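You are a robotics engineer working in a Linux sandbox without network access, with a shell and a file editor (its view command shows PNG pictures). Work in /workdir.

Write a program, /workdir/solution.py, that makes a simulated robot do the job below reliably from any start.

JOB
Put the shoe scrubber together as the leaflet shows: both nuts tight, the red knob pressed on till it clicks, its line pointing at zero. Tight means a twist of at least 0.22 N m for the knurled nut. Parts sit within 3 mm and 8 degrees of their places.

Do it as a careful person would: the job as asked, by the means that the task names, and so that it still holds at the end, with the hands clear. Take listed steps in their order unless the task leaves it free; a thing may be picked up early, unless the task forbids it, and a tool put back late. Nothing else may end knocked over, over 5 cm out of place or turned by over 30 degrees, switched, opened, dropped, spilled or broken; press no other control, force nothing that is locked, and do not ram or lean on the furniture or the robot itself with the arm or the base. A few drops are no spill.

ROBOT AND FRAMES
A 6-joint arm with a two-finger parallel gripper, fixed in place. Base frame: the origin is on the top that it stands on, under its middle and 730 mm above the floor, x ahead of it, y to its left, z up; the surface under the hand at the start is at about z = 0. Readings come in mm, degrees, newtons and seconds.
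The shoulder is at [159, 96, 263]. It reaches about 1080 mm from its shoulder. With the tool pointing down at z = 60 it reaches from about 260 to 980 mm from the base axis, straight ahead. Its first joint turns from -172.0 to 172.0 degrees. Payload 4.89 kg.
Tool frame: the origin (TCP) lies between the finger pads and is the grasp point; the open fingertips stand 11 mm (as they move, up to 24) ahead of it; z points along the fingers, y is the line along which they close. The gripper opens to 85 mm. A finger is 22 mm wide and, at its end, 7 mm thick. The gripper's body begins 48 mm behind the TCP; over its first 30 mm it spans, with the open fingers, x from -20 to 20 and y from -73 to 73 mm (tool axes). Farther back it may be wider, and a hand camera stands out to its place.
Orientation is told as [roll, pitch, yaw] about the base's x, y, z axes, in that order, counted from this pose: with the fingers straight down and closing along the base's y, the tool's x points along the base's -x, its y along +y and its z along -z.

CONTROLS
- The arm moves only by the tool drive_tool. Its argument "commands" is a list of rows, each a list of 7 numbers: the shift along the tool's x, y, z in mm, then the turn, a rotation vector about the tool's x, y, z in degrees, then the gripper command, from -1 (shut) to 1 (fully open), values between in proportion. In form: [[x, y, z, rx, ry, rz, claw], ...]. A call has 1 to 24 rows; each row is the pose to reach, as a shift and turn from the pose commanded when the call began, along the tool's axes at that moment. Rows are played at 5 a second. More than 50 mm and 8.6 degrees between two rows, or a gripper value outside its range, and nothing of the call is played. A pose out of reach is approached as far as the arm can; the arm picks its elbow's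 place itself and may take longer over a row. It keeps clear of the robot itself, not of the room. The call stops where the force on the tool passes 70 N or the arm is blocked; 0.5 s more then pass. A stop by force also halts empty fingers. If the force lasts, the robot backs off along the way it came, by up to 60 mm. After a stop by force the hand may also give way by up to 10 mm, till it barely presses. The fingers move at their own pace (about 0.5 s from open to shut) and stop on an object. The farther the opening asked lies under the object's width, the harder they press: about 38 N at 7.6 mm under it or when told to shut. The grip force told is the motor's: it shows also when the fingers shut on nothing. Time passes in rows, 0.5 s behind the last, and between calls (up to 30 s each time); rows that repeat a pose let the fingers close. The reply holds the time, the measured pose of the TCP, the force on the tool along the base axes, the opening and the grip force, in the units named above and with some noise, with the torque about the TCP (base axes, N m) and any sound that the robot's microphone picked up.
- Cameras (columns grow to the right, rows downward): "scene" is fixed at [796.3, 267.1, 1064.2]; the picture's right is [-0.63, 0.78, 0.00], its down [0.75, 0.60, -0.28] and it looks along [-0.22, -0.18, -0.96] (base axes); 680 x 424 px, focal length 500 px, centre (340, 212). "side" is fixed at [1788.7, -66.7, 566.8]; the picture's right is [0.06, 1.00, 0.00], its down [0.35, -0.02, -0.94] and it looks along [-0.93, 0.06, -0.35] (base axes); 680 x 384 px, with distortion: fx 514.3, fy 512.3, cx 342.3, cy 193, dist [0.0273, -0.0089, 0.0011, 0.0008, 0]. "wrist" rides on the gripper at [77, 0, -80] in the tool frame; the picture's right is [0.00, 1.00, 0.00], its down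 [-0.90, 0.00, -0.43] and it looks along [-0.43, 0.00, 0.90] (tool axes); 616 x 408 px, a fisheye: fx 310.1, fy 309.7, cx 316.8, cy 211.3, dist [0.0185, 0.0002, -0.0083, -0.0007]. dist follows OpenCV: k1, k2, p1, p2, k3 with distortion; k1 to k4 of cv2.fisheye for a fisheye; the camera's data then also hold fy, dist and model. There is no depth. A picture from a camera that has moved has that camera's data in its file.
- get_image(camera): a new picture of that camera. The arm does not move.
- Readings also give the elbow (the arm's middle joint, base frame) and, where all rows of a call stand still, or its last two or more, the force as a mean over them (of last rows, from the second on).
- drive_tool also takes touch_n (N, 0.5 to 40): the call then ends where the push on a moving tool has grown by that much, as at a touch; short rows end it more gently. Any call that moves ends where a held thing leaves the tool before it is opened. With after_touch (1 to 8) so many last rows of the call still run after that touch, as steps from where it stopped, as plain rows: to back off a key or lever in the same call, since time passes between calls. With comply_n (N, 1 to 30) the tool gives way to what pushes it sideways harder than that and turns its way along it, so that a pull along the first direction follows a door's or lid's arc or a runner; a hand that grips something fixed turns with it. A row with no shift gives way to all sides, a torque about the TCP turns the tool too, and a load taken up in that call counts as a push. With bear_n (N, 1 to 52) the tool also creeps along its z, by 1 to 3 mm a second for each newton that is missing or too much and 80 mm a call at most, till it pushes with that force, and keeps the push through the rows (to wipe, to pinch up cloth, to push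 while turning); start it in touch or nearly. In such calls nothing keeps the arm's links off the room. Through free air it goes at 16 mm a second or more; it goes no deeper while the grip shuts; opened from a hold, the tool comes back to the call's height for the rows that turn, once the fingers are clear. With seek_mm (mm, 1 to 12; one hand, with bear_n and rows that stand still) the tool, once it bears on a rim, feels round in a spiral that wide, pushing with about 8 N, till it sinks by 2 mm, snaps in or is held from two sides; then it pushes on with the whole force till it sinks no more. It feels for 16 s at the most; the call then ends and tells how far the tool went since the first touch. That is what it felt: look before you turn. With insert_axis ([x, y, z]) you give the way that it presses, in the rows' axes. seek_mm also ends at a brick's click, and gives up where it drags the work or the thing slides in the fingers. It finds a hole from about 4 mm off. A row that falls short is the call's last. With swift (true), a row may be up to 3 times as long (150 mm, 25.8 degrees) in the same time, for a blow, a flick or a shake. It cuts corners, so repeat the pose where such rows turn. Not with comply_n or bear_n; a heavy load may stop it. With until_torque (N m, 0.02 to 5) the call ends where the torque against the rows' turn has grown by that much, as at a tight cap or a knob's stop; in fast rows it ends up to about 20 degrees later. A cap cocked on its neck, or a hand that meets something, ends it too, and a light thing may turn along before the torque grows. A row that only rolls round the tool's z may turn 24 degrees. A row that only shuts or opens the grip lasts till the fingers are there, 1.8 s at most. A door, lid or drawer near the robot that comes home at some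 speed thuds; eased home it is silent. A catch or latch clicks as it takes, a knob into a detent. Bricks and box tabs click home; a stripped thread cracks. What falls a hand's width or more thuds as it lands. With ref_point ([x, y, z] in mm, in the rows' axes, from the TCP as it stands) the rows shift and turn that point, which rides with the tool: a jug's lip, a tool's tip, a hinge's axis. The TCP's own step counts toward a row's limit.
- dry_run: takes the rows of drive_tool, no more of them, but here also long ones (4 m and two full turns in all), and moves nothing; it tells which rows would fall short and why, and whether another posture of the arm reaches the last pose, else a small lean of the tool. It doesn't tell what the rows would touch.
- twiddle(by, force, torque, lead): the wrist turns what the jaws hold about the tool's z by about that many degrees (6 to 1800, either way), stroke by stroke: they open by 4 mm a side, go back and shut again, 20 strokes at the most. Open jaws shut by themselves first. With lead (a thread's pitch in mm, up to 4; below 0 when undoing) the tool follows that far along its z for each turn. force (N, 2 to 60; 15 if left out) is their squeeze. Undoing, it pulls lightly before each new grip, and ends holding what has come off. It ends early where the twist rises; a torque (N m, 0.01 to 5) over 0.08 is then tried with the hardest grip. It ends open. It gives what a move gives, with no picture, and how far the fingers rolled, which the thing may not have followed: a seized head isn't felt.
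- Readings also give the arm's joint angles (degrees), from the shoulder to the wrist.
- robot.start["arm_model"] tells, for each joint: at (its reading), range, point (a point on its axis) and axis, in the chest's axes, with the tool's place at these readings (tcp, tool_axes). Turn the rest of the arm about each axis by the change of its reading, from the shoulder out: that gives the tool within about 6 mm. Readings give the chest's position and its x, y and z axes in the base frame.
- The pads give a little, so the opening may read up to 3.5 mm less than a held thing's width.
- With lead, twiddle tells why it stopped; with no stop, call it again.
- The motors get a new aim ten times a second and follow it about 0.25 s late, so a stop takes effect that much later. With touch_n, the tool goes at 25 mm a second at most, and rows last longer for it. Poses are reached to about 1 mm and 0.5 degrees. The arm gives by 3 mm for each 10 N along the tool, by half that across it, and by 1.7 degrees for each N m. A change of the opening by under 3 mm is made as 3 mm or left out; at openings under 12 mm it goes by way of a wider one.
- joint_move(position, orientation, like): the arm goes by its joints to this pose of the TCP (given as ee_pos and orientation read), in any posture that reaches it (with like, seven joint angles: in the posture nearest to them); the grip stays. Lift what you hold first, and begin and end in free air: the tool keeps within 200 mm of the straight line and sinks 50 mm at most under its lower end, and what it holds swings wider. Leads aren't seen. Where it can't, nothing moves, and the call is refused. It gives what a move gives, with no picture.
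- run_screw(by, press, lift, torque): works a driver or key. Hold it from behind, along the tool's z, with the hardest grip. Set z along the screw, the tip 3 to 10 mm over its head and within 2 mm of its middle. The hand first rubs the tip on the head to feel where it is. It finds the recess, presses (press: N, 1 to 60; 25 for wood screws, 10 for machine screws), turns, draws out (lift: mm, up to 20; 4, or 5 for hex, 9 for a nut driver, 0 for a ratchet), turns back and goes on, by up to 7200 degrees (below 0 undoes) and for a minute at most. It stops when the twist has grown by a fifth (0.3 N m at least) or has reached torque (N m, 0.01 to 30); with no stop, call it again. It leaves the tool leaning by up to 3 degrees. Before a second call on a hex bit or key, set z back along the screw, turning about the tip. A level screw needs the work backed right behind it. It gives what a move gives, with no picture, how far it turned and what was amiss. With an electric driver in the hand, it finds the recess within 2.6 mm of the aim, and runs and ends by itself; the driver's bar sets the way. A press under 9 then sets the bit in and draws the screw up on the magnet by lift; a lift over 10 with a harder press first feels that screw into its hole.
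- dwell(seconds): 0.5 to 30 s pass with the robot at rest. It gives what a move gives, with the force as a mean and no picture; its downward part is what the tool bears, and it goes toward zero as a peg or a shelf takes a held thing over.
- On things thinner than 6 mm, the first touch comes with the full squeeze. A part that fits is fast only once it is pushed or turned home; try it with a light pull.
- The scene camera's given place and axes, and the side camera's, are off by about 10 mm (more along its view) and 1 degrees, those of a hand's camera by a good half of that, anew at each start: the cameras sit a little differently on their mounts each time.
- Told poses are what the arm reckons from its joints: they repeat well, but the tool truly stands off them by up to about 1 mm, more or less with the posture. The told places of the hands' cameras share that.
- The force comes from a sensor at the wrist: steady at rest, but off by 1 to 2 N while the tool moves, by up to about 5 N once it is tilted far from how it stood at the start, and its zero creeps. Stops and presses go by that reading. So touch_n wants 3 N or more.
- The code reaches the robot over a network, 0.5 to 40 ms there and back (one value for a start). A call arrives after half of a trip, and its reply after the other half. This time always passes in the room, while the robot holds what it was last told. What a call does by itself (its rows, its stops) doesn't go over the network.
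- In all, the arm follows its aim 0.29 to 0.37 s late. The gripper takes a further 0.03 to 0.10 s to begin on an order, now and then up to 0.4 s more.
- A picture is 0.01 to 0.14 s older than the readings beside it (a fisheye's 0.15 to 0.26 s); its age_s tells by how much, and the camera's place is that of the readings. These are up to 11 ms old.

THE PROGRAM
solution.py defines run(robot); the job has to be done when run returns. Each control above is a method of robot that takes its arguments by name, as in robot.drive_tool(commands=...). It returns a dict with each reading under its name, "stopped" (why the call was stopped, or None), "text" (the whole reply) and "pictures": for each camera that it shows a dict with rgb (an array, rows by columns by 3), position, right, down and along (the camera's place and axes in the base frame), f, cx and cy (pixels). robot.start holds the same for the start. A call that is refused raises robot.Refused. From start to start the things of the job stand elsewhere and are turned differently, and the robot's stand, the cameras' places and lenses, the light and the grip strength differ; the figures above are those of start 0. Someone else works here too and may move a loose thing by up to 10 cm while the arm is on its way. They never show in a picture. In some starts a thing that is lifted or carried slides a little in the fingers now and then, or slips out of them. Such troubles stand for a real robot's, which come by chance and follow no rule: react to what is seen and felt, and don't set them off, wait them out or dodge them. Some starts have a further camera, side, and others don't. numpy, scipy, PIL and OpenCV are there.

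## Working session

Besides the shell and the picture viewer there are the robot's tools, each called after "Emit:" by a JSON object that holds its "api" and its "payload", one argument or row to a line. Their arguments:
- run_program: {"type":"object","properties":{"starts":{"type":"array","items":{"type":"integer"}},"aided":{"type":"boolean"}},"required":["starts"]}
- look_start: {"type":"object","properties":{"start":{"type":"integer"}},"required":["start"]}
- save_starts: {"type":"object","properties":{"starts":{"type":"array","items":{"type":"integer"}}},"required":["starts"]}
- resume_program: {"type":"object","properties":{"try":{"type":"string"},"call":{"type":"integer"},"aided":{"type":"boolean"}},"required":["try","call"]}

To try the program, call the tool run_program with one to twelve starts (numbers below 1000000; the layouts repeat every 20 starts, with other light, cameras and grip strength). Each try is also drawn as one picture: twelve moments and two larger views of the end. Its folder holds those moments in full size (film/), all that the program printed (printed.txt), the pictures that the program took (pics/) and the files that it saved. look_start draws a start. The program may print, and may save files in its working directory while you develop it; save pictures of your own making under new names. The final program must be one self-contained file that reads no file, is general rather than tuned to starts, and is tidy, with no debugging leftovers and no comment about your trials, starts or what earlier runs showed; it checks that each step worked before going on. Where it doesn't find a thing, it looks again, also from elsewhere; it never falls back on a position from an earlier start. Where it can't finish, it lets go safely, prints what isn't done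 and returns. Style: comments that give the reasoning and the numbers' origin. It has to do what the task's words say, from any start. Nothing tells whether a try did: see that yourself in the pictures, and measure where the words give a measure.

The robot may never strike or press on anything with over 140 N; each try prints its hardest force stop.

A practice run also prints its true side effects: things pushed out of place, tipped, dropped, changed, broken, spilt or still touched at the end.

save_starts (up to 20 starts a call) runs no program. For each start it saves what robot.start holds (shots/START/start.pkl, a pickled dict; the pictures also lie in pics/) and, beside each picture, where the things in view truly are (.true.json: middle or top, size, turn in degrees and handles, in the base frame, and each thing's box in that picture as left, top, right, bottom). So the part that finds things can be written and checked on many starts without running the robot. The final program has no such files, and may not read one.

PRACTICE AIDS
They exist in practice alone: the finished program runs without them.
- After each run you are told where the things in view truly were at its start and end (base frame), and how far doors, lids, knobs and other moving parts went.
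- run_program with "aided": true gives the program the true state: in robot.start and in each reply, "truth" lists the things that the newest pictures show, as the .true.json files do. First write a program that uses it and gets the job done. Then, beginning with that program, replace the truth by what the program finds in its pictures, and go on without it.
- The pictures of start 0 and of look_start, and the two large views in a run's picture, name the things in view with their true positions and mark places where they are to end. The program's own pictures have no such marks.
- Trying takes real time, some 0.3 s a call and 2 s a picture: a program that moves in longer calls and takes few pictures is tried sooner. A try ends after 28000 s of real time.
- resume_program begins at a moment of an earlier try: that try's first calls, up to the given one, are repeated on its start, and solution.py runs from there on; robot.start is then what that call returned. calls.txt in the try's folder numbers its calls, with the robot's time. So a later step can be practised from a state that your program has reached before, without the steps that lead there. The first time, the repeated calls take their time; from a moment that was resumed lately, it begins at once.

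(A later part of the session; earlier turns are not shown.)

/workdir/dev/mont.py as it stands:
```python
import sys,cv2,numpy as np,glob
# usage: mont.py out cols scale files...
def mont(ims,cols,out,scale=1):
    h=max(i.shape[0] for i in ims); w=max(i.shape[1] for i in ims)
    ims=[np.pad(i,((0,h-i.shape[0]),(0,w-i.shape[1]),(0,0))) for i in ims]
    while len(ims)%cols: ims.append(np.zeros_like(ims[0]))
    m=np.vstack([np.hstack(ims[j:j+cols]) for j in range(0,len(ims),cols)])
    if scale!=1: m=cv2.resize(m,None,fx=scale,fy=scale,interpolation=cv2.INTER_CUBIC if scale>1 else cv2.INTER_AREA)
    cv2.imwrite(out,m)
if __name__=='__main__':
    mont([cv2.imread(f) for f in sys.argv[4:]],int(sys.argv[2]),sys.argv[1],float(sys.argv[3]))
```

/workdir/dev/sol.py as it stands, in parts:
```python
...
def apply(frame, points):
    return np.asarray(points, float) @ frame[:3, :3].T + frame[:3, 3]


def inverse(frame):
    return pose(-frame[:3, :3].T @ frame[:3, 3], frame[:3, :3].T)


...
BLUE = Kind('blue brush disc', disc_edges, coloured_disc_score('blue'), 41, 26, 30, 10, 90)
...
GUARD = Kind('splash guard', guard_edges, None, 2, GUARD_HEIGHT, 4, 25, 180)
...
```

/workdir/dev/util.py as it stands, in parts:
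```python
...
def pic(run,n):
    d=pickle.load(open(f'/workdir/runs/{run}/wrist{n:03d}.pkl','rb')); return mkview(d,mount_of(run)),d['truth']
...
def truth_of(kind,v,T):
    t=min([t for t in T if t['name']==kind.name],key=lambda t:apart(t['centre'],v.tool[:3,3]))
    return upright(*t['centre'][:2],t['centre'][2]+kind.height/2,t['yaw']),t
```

```bash
cd /workdir; grep -B3 -A6 'PIC wrist112' runs/019_start107/log.txt | grep drive | cut -c1-200;  grep -B3 -A9 'PIC wrist047' runs/019_start103/log.txt | grep drive | cut -c1-200; python3 - <<'E'
import sys; sys.path.insert(0,'dev')
from util import *
ims=[]
for run,ns,kind in (('019_start103',(47,48,50),BLUE),('019_start107',(112,113,115),GUARD)):
    for n in ns:
        v,T=pic(run,n); F,t=truth_of(kind,v,T); print(n,apply(inverse(v.tool),t['centre']),t['tilt'],t['yaw'],t['foot_top_z'])
        ims.append(cv2.resize(v.rgb[30:380,160:480,::-1],None,fx=1.5,fy=1.5,interpolation=cv2.INTER_CUBIC))
mont(ims,3,'tmp/a.png')
print(t)
E
```

```text
  #314 drive 10 {'touch_n': 10} t 430.0 [431.4, -114.7, 112.0] [0.0, 0.0, -83.1] F [0.9, -0.2, -1.0] Tz 0.0 w 25.5 0.1 j -37.3 7.3 45.8  
  #315 drive 4  t 431.6 [431.4, -114.6, 112.0] [0.0, 0.0, -83.1] F [0.72, -0.09, -0.85] Tz -0.02 w 3.9 38.9 j -37.3 7.3 45.8  
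  #317 drive 7  t 433.7 [431.4, -114.8, 152.6] [0.0, 0.0, -83.1] F [0.83, -0.03, -2.38] Tz -0.02 w 3.9 39.5 j -37.3 0.7 45.8  
  #319 drive 18  t 438.0 [279.3, -469.2, 298.8] [-0.2, 0.1, -91.9] F [0.58, -0.91, -1.62] Tz -0.01 w 3.9 38.9 j -79.9 5.0 12.0  
  #163 drive 2  t 171.3 [155.0, 337.2, 143.2] [0.3, 6.1, 30.0] F [0.3, 0.1, -0.2] Tz 0.0 w 52.1 0.0 j 50.0 -2.1 19.8  
  #164 drive 5  t 172.9 [148.5, 333.2, 75.8] [-0.2, 5.9, 30.0] F [0.88, 0.35, 0.1] Tz 0.02 w 52.1 0.0 j 50.8 9.8 20.7  
  #166 drive 7 {'touch_n': 10} t 175.0 [143.2, 332.8, 45.3] [-3.3, 2.5, 29.8] F [0.1, 0.4, 0.8] Tz 0.03 w 52.1 0.0 j 54.5 17.1 24.7  
  #167 drive 4  t 176.8 [143.9, 333.0, 45.3] [-3.2, 2.5, 29.8] F [0.28, -0.11, 0.88] Tz 0.01 w 31.9 40.8 j 54.4 17.1 24.6  
  #169 drive 8  t 179.1 [144.3, 337.0, 95.6] [-3.3, 2.5, 29.8] F [0.02, 0.34, -0.69] Tz 0.0 w 31.9 41.0 j 54.7 6.4 24.9  
  #171 drive 16  t 183.0 [418.5, 412.7, 235.0] [-0.1, 6.2, 43.6] F [0.21, -0.57, 0.2] Tz 0.0 w 31.9 41.1 j 35.3 15.4 -8.3  
47 [-1.07  0.55 59.  ] 0 166.0 [4.0, 30.0]
48 [-0.82  0.66 28.3 ] 0 166.0 [4.0, 30.0]
50 [-0.06  0.54 28.16] 5 179.0 [190.0, 223.0]
112 [-19.57   0.25  53.  ] 0 -83.0 [4.0, 114.0]
113 [-20.37   0.15  72.6 ] 0 -83.0 [25.0, 135.0]
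115 [-15.62   0.33  77.16] 5 -92.0 [58.0, 186.0]
{'name': 'splash guard', 'centre': [280.0, -485.0, 122.0], 'size': [200.0, 4.0, 110.0], 'yaw': -92.0, 'tilt': 5, 'foot_top_z': [58.0, 186.0]}
```

View /workdir/tmp/a.png

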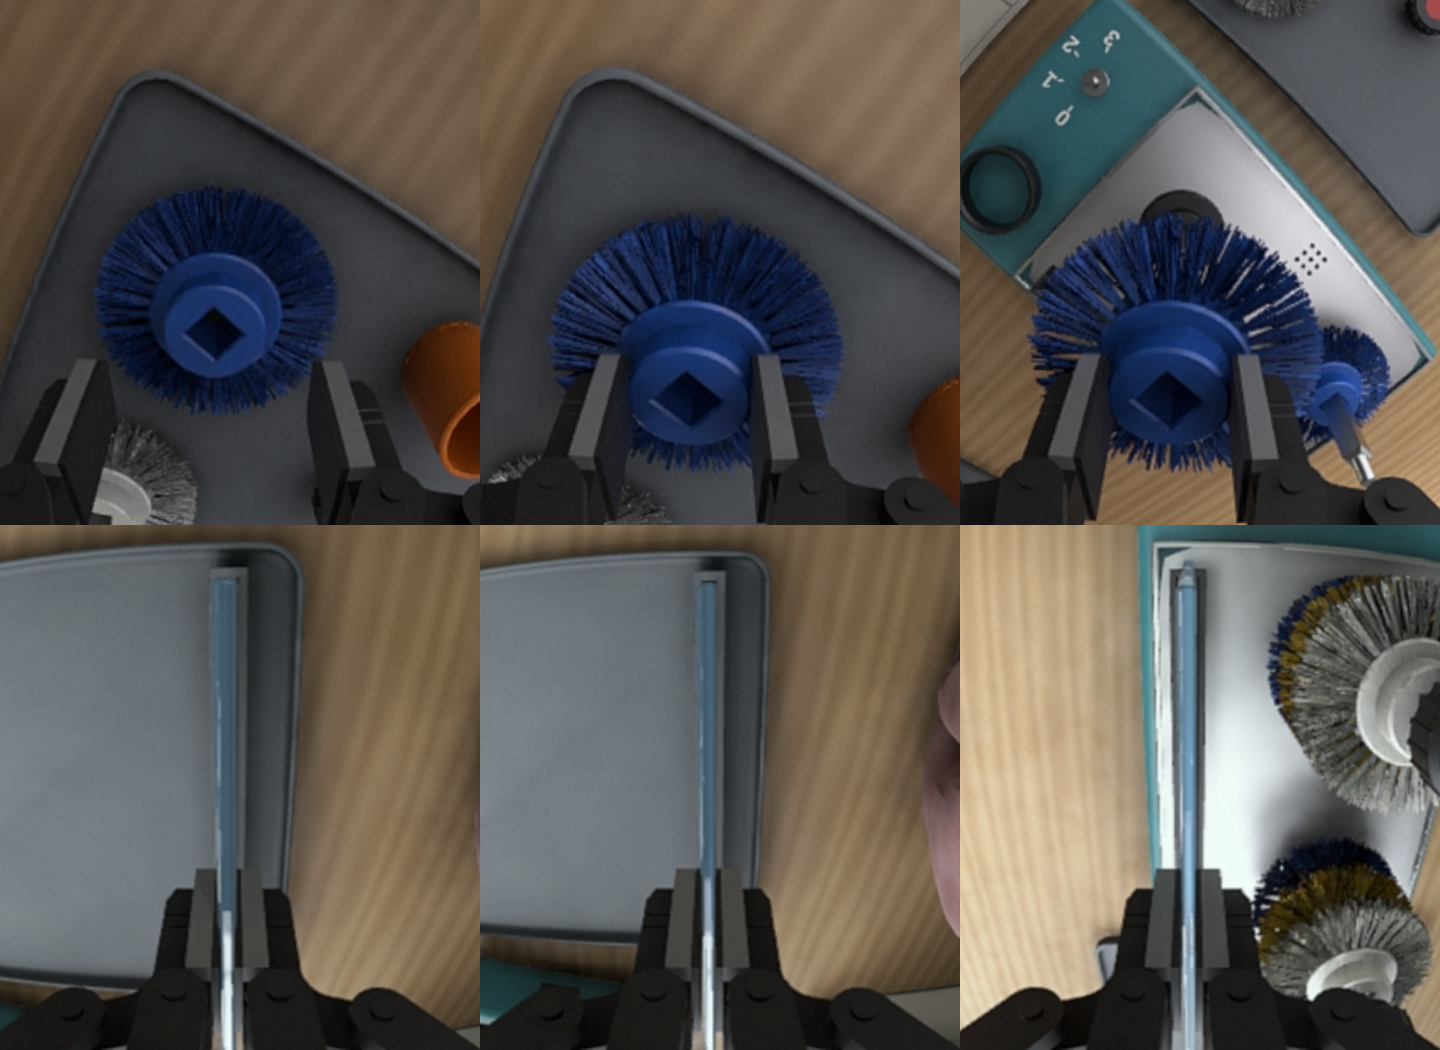

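```bash
cd /workdir && ls -la . src dev && wc -l src/*.py
```

```text
.:
total 124
drwxr-xr-x 10 agent agent  4096 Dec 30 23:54 .
drwxr-xr-x 22 root  root   4096 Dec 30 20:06 ..
drwxr-xr-x  2 agent agent  4096 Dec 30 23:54 __pycache__
drwxr-xr-x  2 agent agent  4096 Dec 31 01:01 dev
drwxr-xr-x  2 agent agent  4096 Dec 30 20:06 pics
drwxr-xr-x 36 agent agent  4096 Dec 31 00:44 runs
drwxr-xr-x 42 agent agent  4096 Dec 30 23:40 shots
-rw-r--r--  1 agent agent 76022 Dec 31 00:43 solution.py
drwxr-xr-x  2 agent agent  4096 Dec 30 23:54 src
drwxr-xr-x  3 agent agent  4096 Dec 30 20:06 start0
drwxr-xr-x  2 agent agent  4096 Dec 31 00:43 tmp

dev:
total 184
drwxr-xr-x  2 agent agent  4096 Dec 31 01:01 .
drwxr-xr-x 10 agent agent  4096 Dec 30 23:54 ..
-rwxr-xr-x  1 agent agent   277 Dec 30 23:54 build.sh
-rw-r--r--  1 agent agent  4390 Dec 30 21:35 cal0.py
-rw-r--r--  1 agent agent   563 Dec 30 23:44 evalbase.py
-rw-r--r--  1 agent agent  1460 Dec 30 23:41 evalfind.py
-rw-r--r--  1 agent agent   706 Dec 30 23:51 evalguard.py
-rw-r--r--  1 agent agent  2025 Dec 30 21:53 ex1.py
-rw-r--r--  1 agent agent  1401 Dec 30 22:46 ex2.py
-rw-r--r--  1 agent agent   412 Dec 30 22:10 ex3.py
-rw-r--r--  1 agent agent  2262 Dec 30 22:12 ex4.py
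-rw-r--r--  1 agent agent  1115 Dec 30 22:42 ex5.py
-rw-r--r--  1 agent agent  7177 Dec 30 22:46 ex6.py
-rw-r--r--  1 agent agent  1448 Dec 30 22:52 ex7.py
-rw-r--r--  1 agent agent   534 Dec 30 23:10 ex7a.py
-rw-r--r--  1 agent agent  1180 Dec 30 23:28 ex8.py
-rw-r--r--  1 agent agent  2255 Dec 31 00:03 hook.py
-rw-r--r--  1 agent agent  2989 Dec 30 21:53 lib0.py
-rw-r--r--  1 agent agent  3612 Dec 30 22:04 measure_base.py
-rw-r--r--  1 agent agent  2619 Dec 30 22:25 measure_part.py
-rw-r--r--  1 agent agent   643 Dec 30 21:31 mont.py
-rw-r--r--  1 agent agent    50 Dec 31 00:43 nonut.py
-rw-r--r--  1 agent agent  1552 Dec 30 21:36 ortho0.py
-rw-r--r--  1 agent agent   692 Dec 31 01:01 slides.py
-rw-r--r--  1 agent agent 73717 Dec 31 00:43 sol.py
-rw-r--r--  1 agent agent   845 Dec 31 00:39 summ.py
-rw-r--r--  1 agent agent  2468 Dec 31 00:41 util.py

src:
total 92
drwxr-xr-x  2 agent agent  4096 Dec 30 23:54 .
drwxr-xr-x 10 agent agent  4096 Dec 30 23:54 ..
-rw-r--r--  1 agent agent  2175 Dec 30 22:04 a_head.py
-rw-r--r--  1 agent agent  7789 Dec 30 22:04 b_view.py
-rw-r--r--  1 agent agent  7905 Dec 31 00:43 c_fit.py
-rw-r--r--  1 agent agent  4268 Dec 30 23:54 d_models.py
-rw-r--r--  1 agent agent  7638 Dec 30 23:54 e_find.py
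-rw-r--r--  1 agent agent 11316 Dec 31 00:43 f_arm.py
-rw-r--r--  1 agent agent 14571 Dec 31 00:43 g_bench.py
-rw-r--r--  1 agent agent 18055 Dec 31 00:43 h_job.py
   76 src/a_head.py
  160 src/b_view.py
  157 src/c_fit.py
   84 src/d_models.py
  156 src/e_find.py
  245 src/f_arm.py
  271 src/g_bench.py
  357 src/h_job.py
 1506 total
```

```bash
cd /workdir && cat src/a_head.py src/b_view.py src/c_fit.py
```

```text
"""Put the shoe scrubber together as its leaflet shows.

Order of the leaflet: seal collars, blue, yellow and white brush discs, knurled
nuts, splash guard, then speed knob and soap cup.

The hand camera is first calibrated against the arm's own motion. Every part is
then found by its colours, measured by fitting its edges, measured again in the
fingers, brought home by feel, and looked at in its place before the next step.

Lengths are in mm, angles in degrees, forces in N. A pose is a 4 x 4 matrix.
"""
import cv2
import numpy as np
from scipy.optimize import least_squares
from scipy.spatial.transform import Rotation

UP = np.array([0.0, 0.0, 1.0])


# ------------------------------------------------------------------ geometry

def wrap(angle, period=360.0):
    return (angle + period / 2) % period - period / 2


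def rot(axis, angle):
    return Rotation.from_euler(axis, angle, degrees=True).as_matrix()


def pose(position, matrix=None):
    result = np.eye(4)
    result[:3, 3] = position
    if matrix is not None:
        result[:3, :3] = matrix
    return result


def upright(x, y, z, yaw=0.0):
    return pose([x, y, z], rot('z', yaw))


def apply(frame, points):
    return np.asarray(points, float) @ frame[:3, :3].T + frame[:3, 3]


def inverse(frame):
    return pose(-frame[:3, :3].T @ frame[:3, 3], frame[:3, :3].T)


def yaw_of(frame):
    return np.degrees(np.arctan2(frame[1, 0] - frame[0, 1], frame[0, 0] + frame[1, 1]))


def tilt_of(frame):
    return np.degrees(np.arccos(np.clip(frame[2, 2], -1, 1)))


def heading(angle):
    return np.array([np.cos(np.radians(angle)), np.sin(np.radians(angle)), 0.0])


def apart(a, b):
    """Level distance between two points."""
    return float(np.hypot(a[0] - b[0], a[1] - b[1]))


def nudged(frame, step):
    """The frame shifted by step[:3] and turned by step[3:], along its own axes."""
    return frame @ pose(step[:3], Rotation.from_rotvec(step[3:], degrees=True).as_matrix())


def difference(start, end):
    """The step for which nudged(start, step) is end."""
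    change = inverse(start) @ end
    return np.r_[change[:3, 3], Rotation.from_matrix(change[:3, :3]).as_rotvec(degrees=True)]


# ------------------------------------------------------------------ pictures

class View:
    """A picture with its camera. The hand camera's also knows the tool's pose."""

    def __init__(self, picture, tool=None, opening=85.0, mount=np.zeros(6)):
        self.rgb = np.asarray(picture['rgb'], np.uint8)
        self.smooth = cv2.GaussianBlur(self.rgb.astype(np.float32), (0, 0), 0.7)
        self.focal = np.array([picture['f'], picture.get('fy', picture['f'])], float)
        self.centre = np.array([picture['cx'], picture['cy']], float)
        self.fisheye = picture.get('model') == 'fisheye'
        self.dist = np.asarray(picture.get('dist', np.zeros(4)), float)
        u, _, v = np.linalg.svd(np.stack([picture[k] for k in ('right', 'down', 'along')], 1))
        self.told = pose(picture['position'], u @ v)
        self.tool, self.opening = tool, opening
        self.remount(mount)

    def remount(self, mount):
        self.frame = nudged(self.told, mount)
        self.eye = self.frame[:3, 3]

    def bend(self, angle):
        """Factor by which the fisheye stretches a ray's angle off the axis."""
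        a2, k = angle * angle, self.dist
        return 1 + a2 * (k[0] + a2 * (k[1] + a2 * (k[2] + a2 * k[3])))

    def project(self, points):
        q = (np.asarray(points, float) - self.eye) @ self.frame[:3, :3]
        if self.fisheye:
            radius = np.hypot(q[..., 0], q[..., 1]) + 1e-9
            angle = np.minimum(np.arctan2(radius, q[..., 2]), 1.4)
            scale = angle * self.bend(angle) / radius
        else:
            scale = 1 / np.maximum(q[..., 2], 1e-3)
        return q[..., :2] * scale[..., None] * self.focal + self.centre

    def own_rays(self, pixels):
        m = (np.asarray(pixels, float) - self.centre) / self.focal
        radius = np.hypot(m[..., 0], m[..., 1]) + 1e-9
        angle = radius if self.fisheye else np.arctan(radius)
        if self.fisheye:
            for _ in range(6):
                angle = radius / self.bend(angle)
        return np.concatenate([m * (np.sin(angle) / radius)[..., None], np.cos(angle)[..., None]], -1)

    def at_height(self, point, z):
        """Where the line of sight through a point meets the height z."""
        ray = np.asarray(point, float) - self.eye
        return self.eye + ray * ((z - self.eye[2]) / ray[..., 2])[..., None]

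    def sees(self, points):
        """Which points lie in the picture and are not behind the fingers."""
        points = np.asarray(points, float)
        uv = self.project(points)
        rows, columns = self.rgb.shape[:2]
        seen = (uv[..., 0] > 3) & (uv[..., 0] < columns - 4) & (uv[..., 1] > 3) & (uv[..., 1] < rows - 4)
        if self.fisheye:
            # The lens's image circle ends 1.06 rad off its axis.
            seen &= np.linalg.norm((uv - self.centre) / self.focal, axis=-1) < 1.03
        if self.tool is not None:
            to_tool = inverse(self.tool)
            eye, ends = apply(to_tool, self.eye), apply(to_tool, points)
            for low, high in finger_boxes(self.opening):
                seen &= ~crosses_box(eye, ends, low, high)
        return seen

    def sample(self, uv):
        uv = np.asarray(uv, np.float32)
        return cv2.remap(self.smooth, uv[..., 0], uv[..., 1], cv2.INTER_CUBIC, borderMode=cv2.BORDER_REPLICATE)

    def flatten(self, frame, half_x, half_y, cell):
        """The x-y plane of a frame as a map (rows along y), its seen cells and their points."""
        x, y = np.meshgrid(np.arange(-half_x, half_x + cell / 2, cell), np.arange(-half_y, half_y + cell / 2, cell))
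        points = apply(frame, np.stack([x, y, 0 * x], -1))
        return self.sample(self.project(points)), self.sees(points), points


def tip_reach(opening):
    """How far the fingertips stand ahead of the TCP: they swing on 57 mm links, from 11 to 24 mm."""
    return np.sqrt(56.8 ** 2 - (opening / 2 - 5.4) ** 2) - 32.3


def finger_boxes(opening):
    """Boxes, in the tool's axes, around the pads, the knuckles and the palm."""
    tip, inner = tip_reach(opening), opening / 2
    boxes = [([-22, -75, -90], [22, 75, -46])]
    for side in (-1, 1):
        for x, y0, y1, z0, z1 in ((12, inner - 0.5, inner + 13, tip - 40, tip + 1.5),
                                  (21, inner - 9, inner + 36, -50, tip - 37)):
            boxes.append(([-x, min(side * y0, side * y1), z0], [x, max(side * y0, side * y1), z1]))
    return boxes


def crosses_box(eye, ends, low, high):
    """Whether the lines from eye to ends pass through an axis-parallel box."""
    way = ends - eye
    way = np.where(np.abs(way) < 1e-9, 1e-9, way)
    a, b = (np.asarray(low) - eye) / way, (np.asarray(high) - eye) / way
    enter, leave = np.minimum(a, b).max(-1), np.maximum(a, b).min(-1)
    return (enter < leave) & (enter < 1) & (leave > 0)


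def calibrate(views):
    """The hand camera's true seat (a step in its own axes) and the share of matches that agree.

    The arm's motion between pictures is known, so the two rays to any spot seen
    twice must meet; the seat is the one that makes them meet best.
    """
    sift = cv2.SIFT_create(1500, contrastThreshold=0.015, enable_precise_upscale=True)
    spots = []
    for view in views:
        view.remount(np.zeros(6))
        keys, looks = sift.detectAndCompute(cv2.cvtColor(view.smooth, cv2.COLOR_RGB2GRAY).astype(np.uint8), None)
        rays = view.own_rays(np.array([k.pt for k in keys]))
        clear = view.sees(apply(view.frame, rays * 300))
        spots.append((rays[clear], looks[clear]))
    first, second, rays_a, rays_b = [], [], [], []
    for i, one in enumerate(views):
        for j, other in enumerate(views[:i]):
            pairs = [(m.queryIdx, m.trainIdx) for m, n in cv2.BFMatcher().knnMatch(spots[i][1], spots[j][1], k=2)
                     if m.distance < 0.75 * n.distance]
            if not pairs:
                continue
            a, b = spots[i][0][np.array(pairs)[:, 0]], spots[j][0][np.array(pairs)[:, 1]]
            p, q = closest_points(one.eye, a @ one.frame[:3, :3].T, other.eye, b @ other.frame[:3, :3].T)
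            # True matches lie on the table's things, and miss by no more than the seat's error explains.
            sound = (np.linalg.norm(p - q, axis=1) < 30) & (p[:, 2] > -60) & (p[:, 2] < min(one.eye[2], other.eye[2]) - 60)
            first += [i] * sound.sum()
            second += [j] * sound.sum()
            rays_a.append(a[sound])
            rays_b.append(b[sound])
    if len(first) < 60:
        return np.zeros(6), 0
    rays_a, rays_b = np.vstack(rays_a), np.vstack(rays_b)

    def misses(seat):
        frames = np.array([nudged(view.told, seat) for view in views])
        a = np.einsum('nij,nj->ni', frames[first, :3, :3], rays_a)
        b = np.einsum('nij,nj->ni', frames[second, :3, :3], rays_b)
        between = frames[second, :3, 3] - frames[first, :3, 3]
        across_a, across_b = np.cross(between, a), np.cross(between, b)
        return views[0].focal[0] * (across_a * b).sum(1) / np.sqrt((across_a ** 2 + across_b ** 2).sum(1))

    # The seat is off by about 5 mm and 0.6 degrees; that weak pull settles what the views leave open.
    pull = 0.3 / np.array([5, 5, 5, 0.6, 0.6, 0.6])
    seat = np.zeros(6)
    for pixels in (4, 1, 0.5):
        seat = least_squares(lambda s: np.r_[misses(s), s * pull], seat, loss='cauchy', f_scale=pixels).x
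    return seat, int((np.abs(misses(seat)) < 0.8).sum())


def closest_points(start_a, rays_a, start_b, rays_b):
    between = start_b - start_a
    cos = (rays_a * rays_b).sum(-1)
    along_a, along_b = rays_a @ between, rays_b @ between
    sin2 = 1 - cos * cos + 1e-9
    return (start_a + rays_a * ((along_a - cos * along_b) / sin2)[..., None],
            start_b + rays_b * ((cos * along_a - along_b) / sin2)[..., None])


# ------------------------------------------------------------------ fitting edges
# An edge model is a table with one row a sample: point (3), direction along the
# edge (3), direction out of the surface (3) and what is expected across it.

# Inside is darker, brighter, redder, bluer or just different; a bright line; a dark dot.
DARK, BRIGHT, REDDER, BLUER, ANY, LINE, DOT = range(7)


def edge_rows(points, along, out, kind):
    points = np.atleast_2d(np.asarray(points, float))
    return np.hstack([points, np.broadcast_to(along, points.shape), np.broadcast_to(out, points.shape),
                      np.full((len(points), 1), kind)])


def circle(radius, z, kind, count=36, at=(0, 0), hole=False):
    angle = (np.arange(count) + 0.5) * 2 * np.pi / count
    out = np.stack([np.cos(angle), np.sin(angle), 0 * angle], 1)
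    return edge_rows(out * radius + [at[0], at[1], z], np.cross(UP, out), -out if hole else out, kind)


def line(start, end, out, kind, count):
    start, end = np.array(start, float), np.array(end, float)
    share = (np.arange(count)[:, None] + 0.5) / count
    return edge_rows(start + (end - start) * share, (end - start) / np.linalg.norm(end - start), out, kind)


def rectangle(x0, x1, y0, y1, z, kind, counts, inset=0.0, hole=False):
    s = -1 if hole else 1
    return np.vstack([line([x0 + inset, y0, z], [x1 - inset, y0, z], [0, -s, 0], kind, counts[0]),
                      line([x0 + inset, y1, z], [x1 - inset, y1, z], [0, s, 0], kind, counts[0]),
                      line([x0, y0 + inset, z], [x0, y1 - inset, z], [-s, 0, 0], kind, counts[1]),
                      line([x1, y0 + inset, z], [x1, y1 - inset, z], [s, 0, 0], kind, counts[1])])


def facing(edges, eye):
    """Whether the wall under each sample is turned toward the eye."""
    return ((eye - edges[:, :3]) * edges[:, 6:9]).sum(1) > 0


def outline(edges, foot, eye):
    """Outline of a wall whose top edge is given: its foot where the wall is seen, else its top."""
    edges = edges.copy()
    edges[facing(edges, eye), 2] = foot
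    return edges


def hidden_by_drum(points, eye, at, radius, z0, z1):
    """Whether an upright cylinder stands between the eye and the points."""
    way = points - eye
    drop = np.minimum(way[:, 2], -1e-6)
    enter, leave = np.clip((z1 - eye[2]) / drop, 0, 1), np.clip((z0 - eye[2]) / drop, 0, 1)
    level = way[:, :2]
    share = np.clip(level @ (np.asarray(at) - eye[:2]) / ((level ** 2).sum(1) + 1e-9), enter, leave)
    return (leave > enter) & (np.linalg.norm(eye[:2] + level * share[:, None] - at, axis=1) < radius)


def edge_profiles(view, frame, edges, reach):
    """Strength of each sample's edge at half-pixel steps across it."""
    points = apply(frame, edges[:, :3])
    uv = view.project(points)
    along = view.project(points + 0.5 * edges[:, 3:6] @ frame[:3, :3].T) - uv
    along /= np.linalg.norm(along, axis=1, keepdims=True) + 1e-9
    across = np.stack([-along[:, 1], along[:, 0]], 1)
    out = view.project(points + 0.5 * edges[:, 6:9] @ frame[:3, :3].T) - uv
    across *= np.where((across * out).sum(1) < 0, -1, 1)[:, None]
    steps = np.arange(-2 * int(reach) - 5, 2 * int(reach) + 6) / 2
    row = uv[:, None] + across[:, None] * steps[:, None]
    colour = sum(view.sample(row + side * along[:, None]) for side in (-1, 0, 1)) / 3
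    # The logarithm makes an edge on a black part count like one on a white part.
    level = np.log(np.maximum(colour, 0) + 25)
    gain = 1 / (colour.mean((1, 2), keepdims=True) + 25)
    slope = (colour[:, 5:-3] - colour[:, 3:-5]) * gain
    grey = slope.mean(2)
    ridge = (level[:, 4:-4] - (level[:, :-8] + level[:, 8:]) / 2).mean(2)
    red = slope[..., 1:].mean(2) - slope[..., 0]
    kind = edges[:, 9, None]
    strength = np.select([kind == DARK, kind == BRIGHT, kind == REDDER, kind == BLUER, kind == LINE, kind == DOT],
                         [grey, -grey, red, slope[..., 0] - slope[..., 2], ridge, -ridge], np.sqrt((slope ** 2).mean(2)))
    return uv, across, steps[4:-4], strength


def find_edges(view, frame, edges, reach):
    """For each sample: the pixel of the edge near it, the direction across, and its strength."""
    uv, across, steps, strength = edge_profiles(view, frame, edges, reach)
    middle = strength[:, 1:-1]
    peaks = (middle >= strength[:, :-2]) & (middle > strength[:, 2:])
    merit = np.where(peaks, middle, 0) * np.exp(-0.7 * (steps[1:-1] / reach) ** 2)
    best = merit.argmax(1)
    n = np.arange(len(uv))
    before, top, after = strength[n, best], strength[n, best + 1], strength[n, best + 2]
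    shift = np.clip(0.5 * (before - after) / np.minimum(before - 2 * top + after, -1e-9), -0.5, 0.5)
    offset = steps[best + 1] + shift / 2
    return uv + across * offset[:, None], across, np.where(merit[n, best] > 0, top, 0)


class Fit:
    """A fitted pose, the share of the model's edges found on it and how many were in sight."""

    def __init__(self, frame, share, count):
        self.frame, self.share, self.count = frame, share, count
        self.at, self.yaw = frame[:3, 3], yaw_of(frame)


def fit_edges(views, model, frame, leeway, reaches=(4, 3, 2, 2), anchor=None):
    """Move a model's frame till its edges lie on those of the pictures.

    model(eye) gives the edges seen from a point of its frame. leeway tells how
    far each of the six ways may plausibly differ from the anchor.
    """
    anchor = frame if anchor is None else anchor
    stiffness = 1 / np.maximum(np.asarray(leeway, float), 1e-3)
    share, count = 0.0, 0
    for reach in reaches:
        found = []
        for view in views:
            edges = model(apply(inverse(frame), view.eye))
            edges = edges[view.sees(apply(frame, edges[:, :3]))]
            if len(edges):
                found.append((view, edges[:, :3], *find_edges(view, frame, edges, reach)))
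        if not found:
            return Fit(frame, 0.0, 0)
        strength = np.concatenate([f[4] for f in found])

        def misses(trial):
            return np.concatenate([((view.project(apply(trial, points)) - uv) * across).sum(1)
                                   for view, points, uv, across, _ in found])

        for _ in range(3):
            miss = misses(frame)
            slopes = np.stack([misses(nudged(frame, 0.01 * way)) - miss for way in np.eye(6)], 1) / 0.01
            # Neighbouring samples err alike, so each counts as good to a pixel only.
            weight = np.clip(strength / 0.06, 0, 1) ** 2 / (1 + (miss / (0.3 * reach)) ** 2) ** 2
            normal = slopes.T @ (slopes * weight[:, None]) + np.diag(stiffness ** 2)
            pull = slopes.T @ (miss * weight) + stiffness ** 2 * difference(anchor, frame)
            frame = nudged(frame, -np.linalg.solve(normal, pull))
        # Grain makes peaks of about 0.015; a true edge stands out from that.
        share, count = float(np.mean((np.abs(misses(frame)) < 0.9) & (strength > 0.025))), len(strength)
    return Fit(frame, share, count)



def square_turn(views, frame):
    """By how much a square hole is turned from a frame's axes: the commonest direction of its edges.

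    Both edges of its chamfer run alike, so it does not matter which of them catches the light.
    """
    angles, weights = [], []
    for view in views:
        rgb, seen, points = view.flatten(frame, 12, 12, 0.25)
        along_y, along_x = np.gradient(cv2.GaussianBlur(np.log(np.maximum(rgb, 0) + 25), (0, 0), 2.5), axis=(0, 1))
        doubled = ((along_x + 1j * along_y) ** 2).sum(-1)[seen & (np.linalg.norm(points - frame[:3, 3], axis=-1) < 10.5)]
        angles.append(np.degrees(np.angle(doubled)) / 2)
        weights.append(np.abs(doubled))
    turns = np.arange(-45, 45, 0.25)
    votes = np.histogram(wrap(np.concatenate(angles), 90), np.r_[turns, 45] - 0.125, weights=np.concatenate(weights))[0]
    return turns[(np.exp(-0.5 * (wrap(turns[:, None] - turns, 90) / 5) ** 2) @ votes).argmax()]
```

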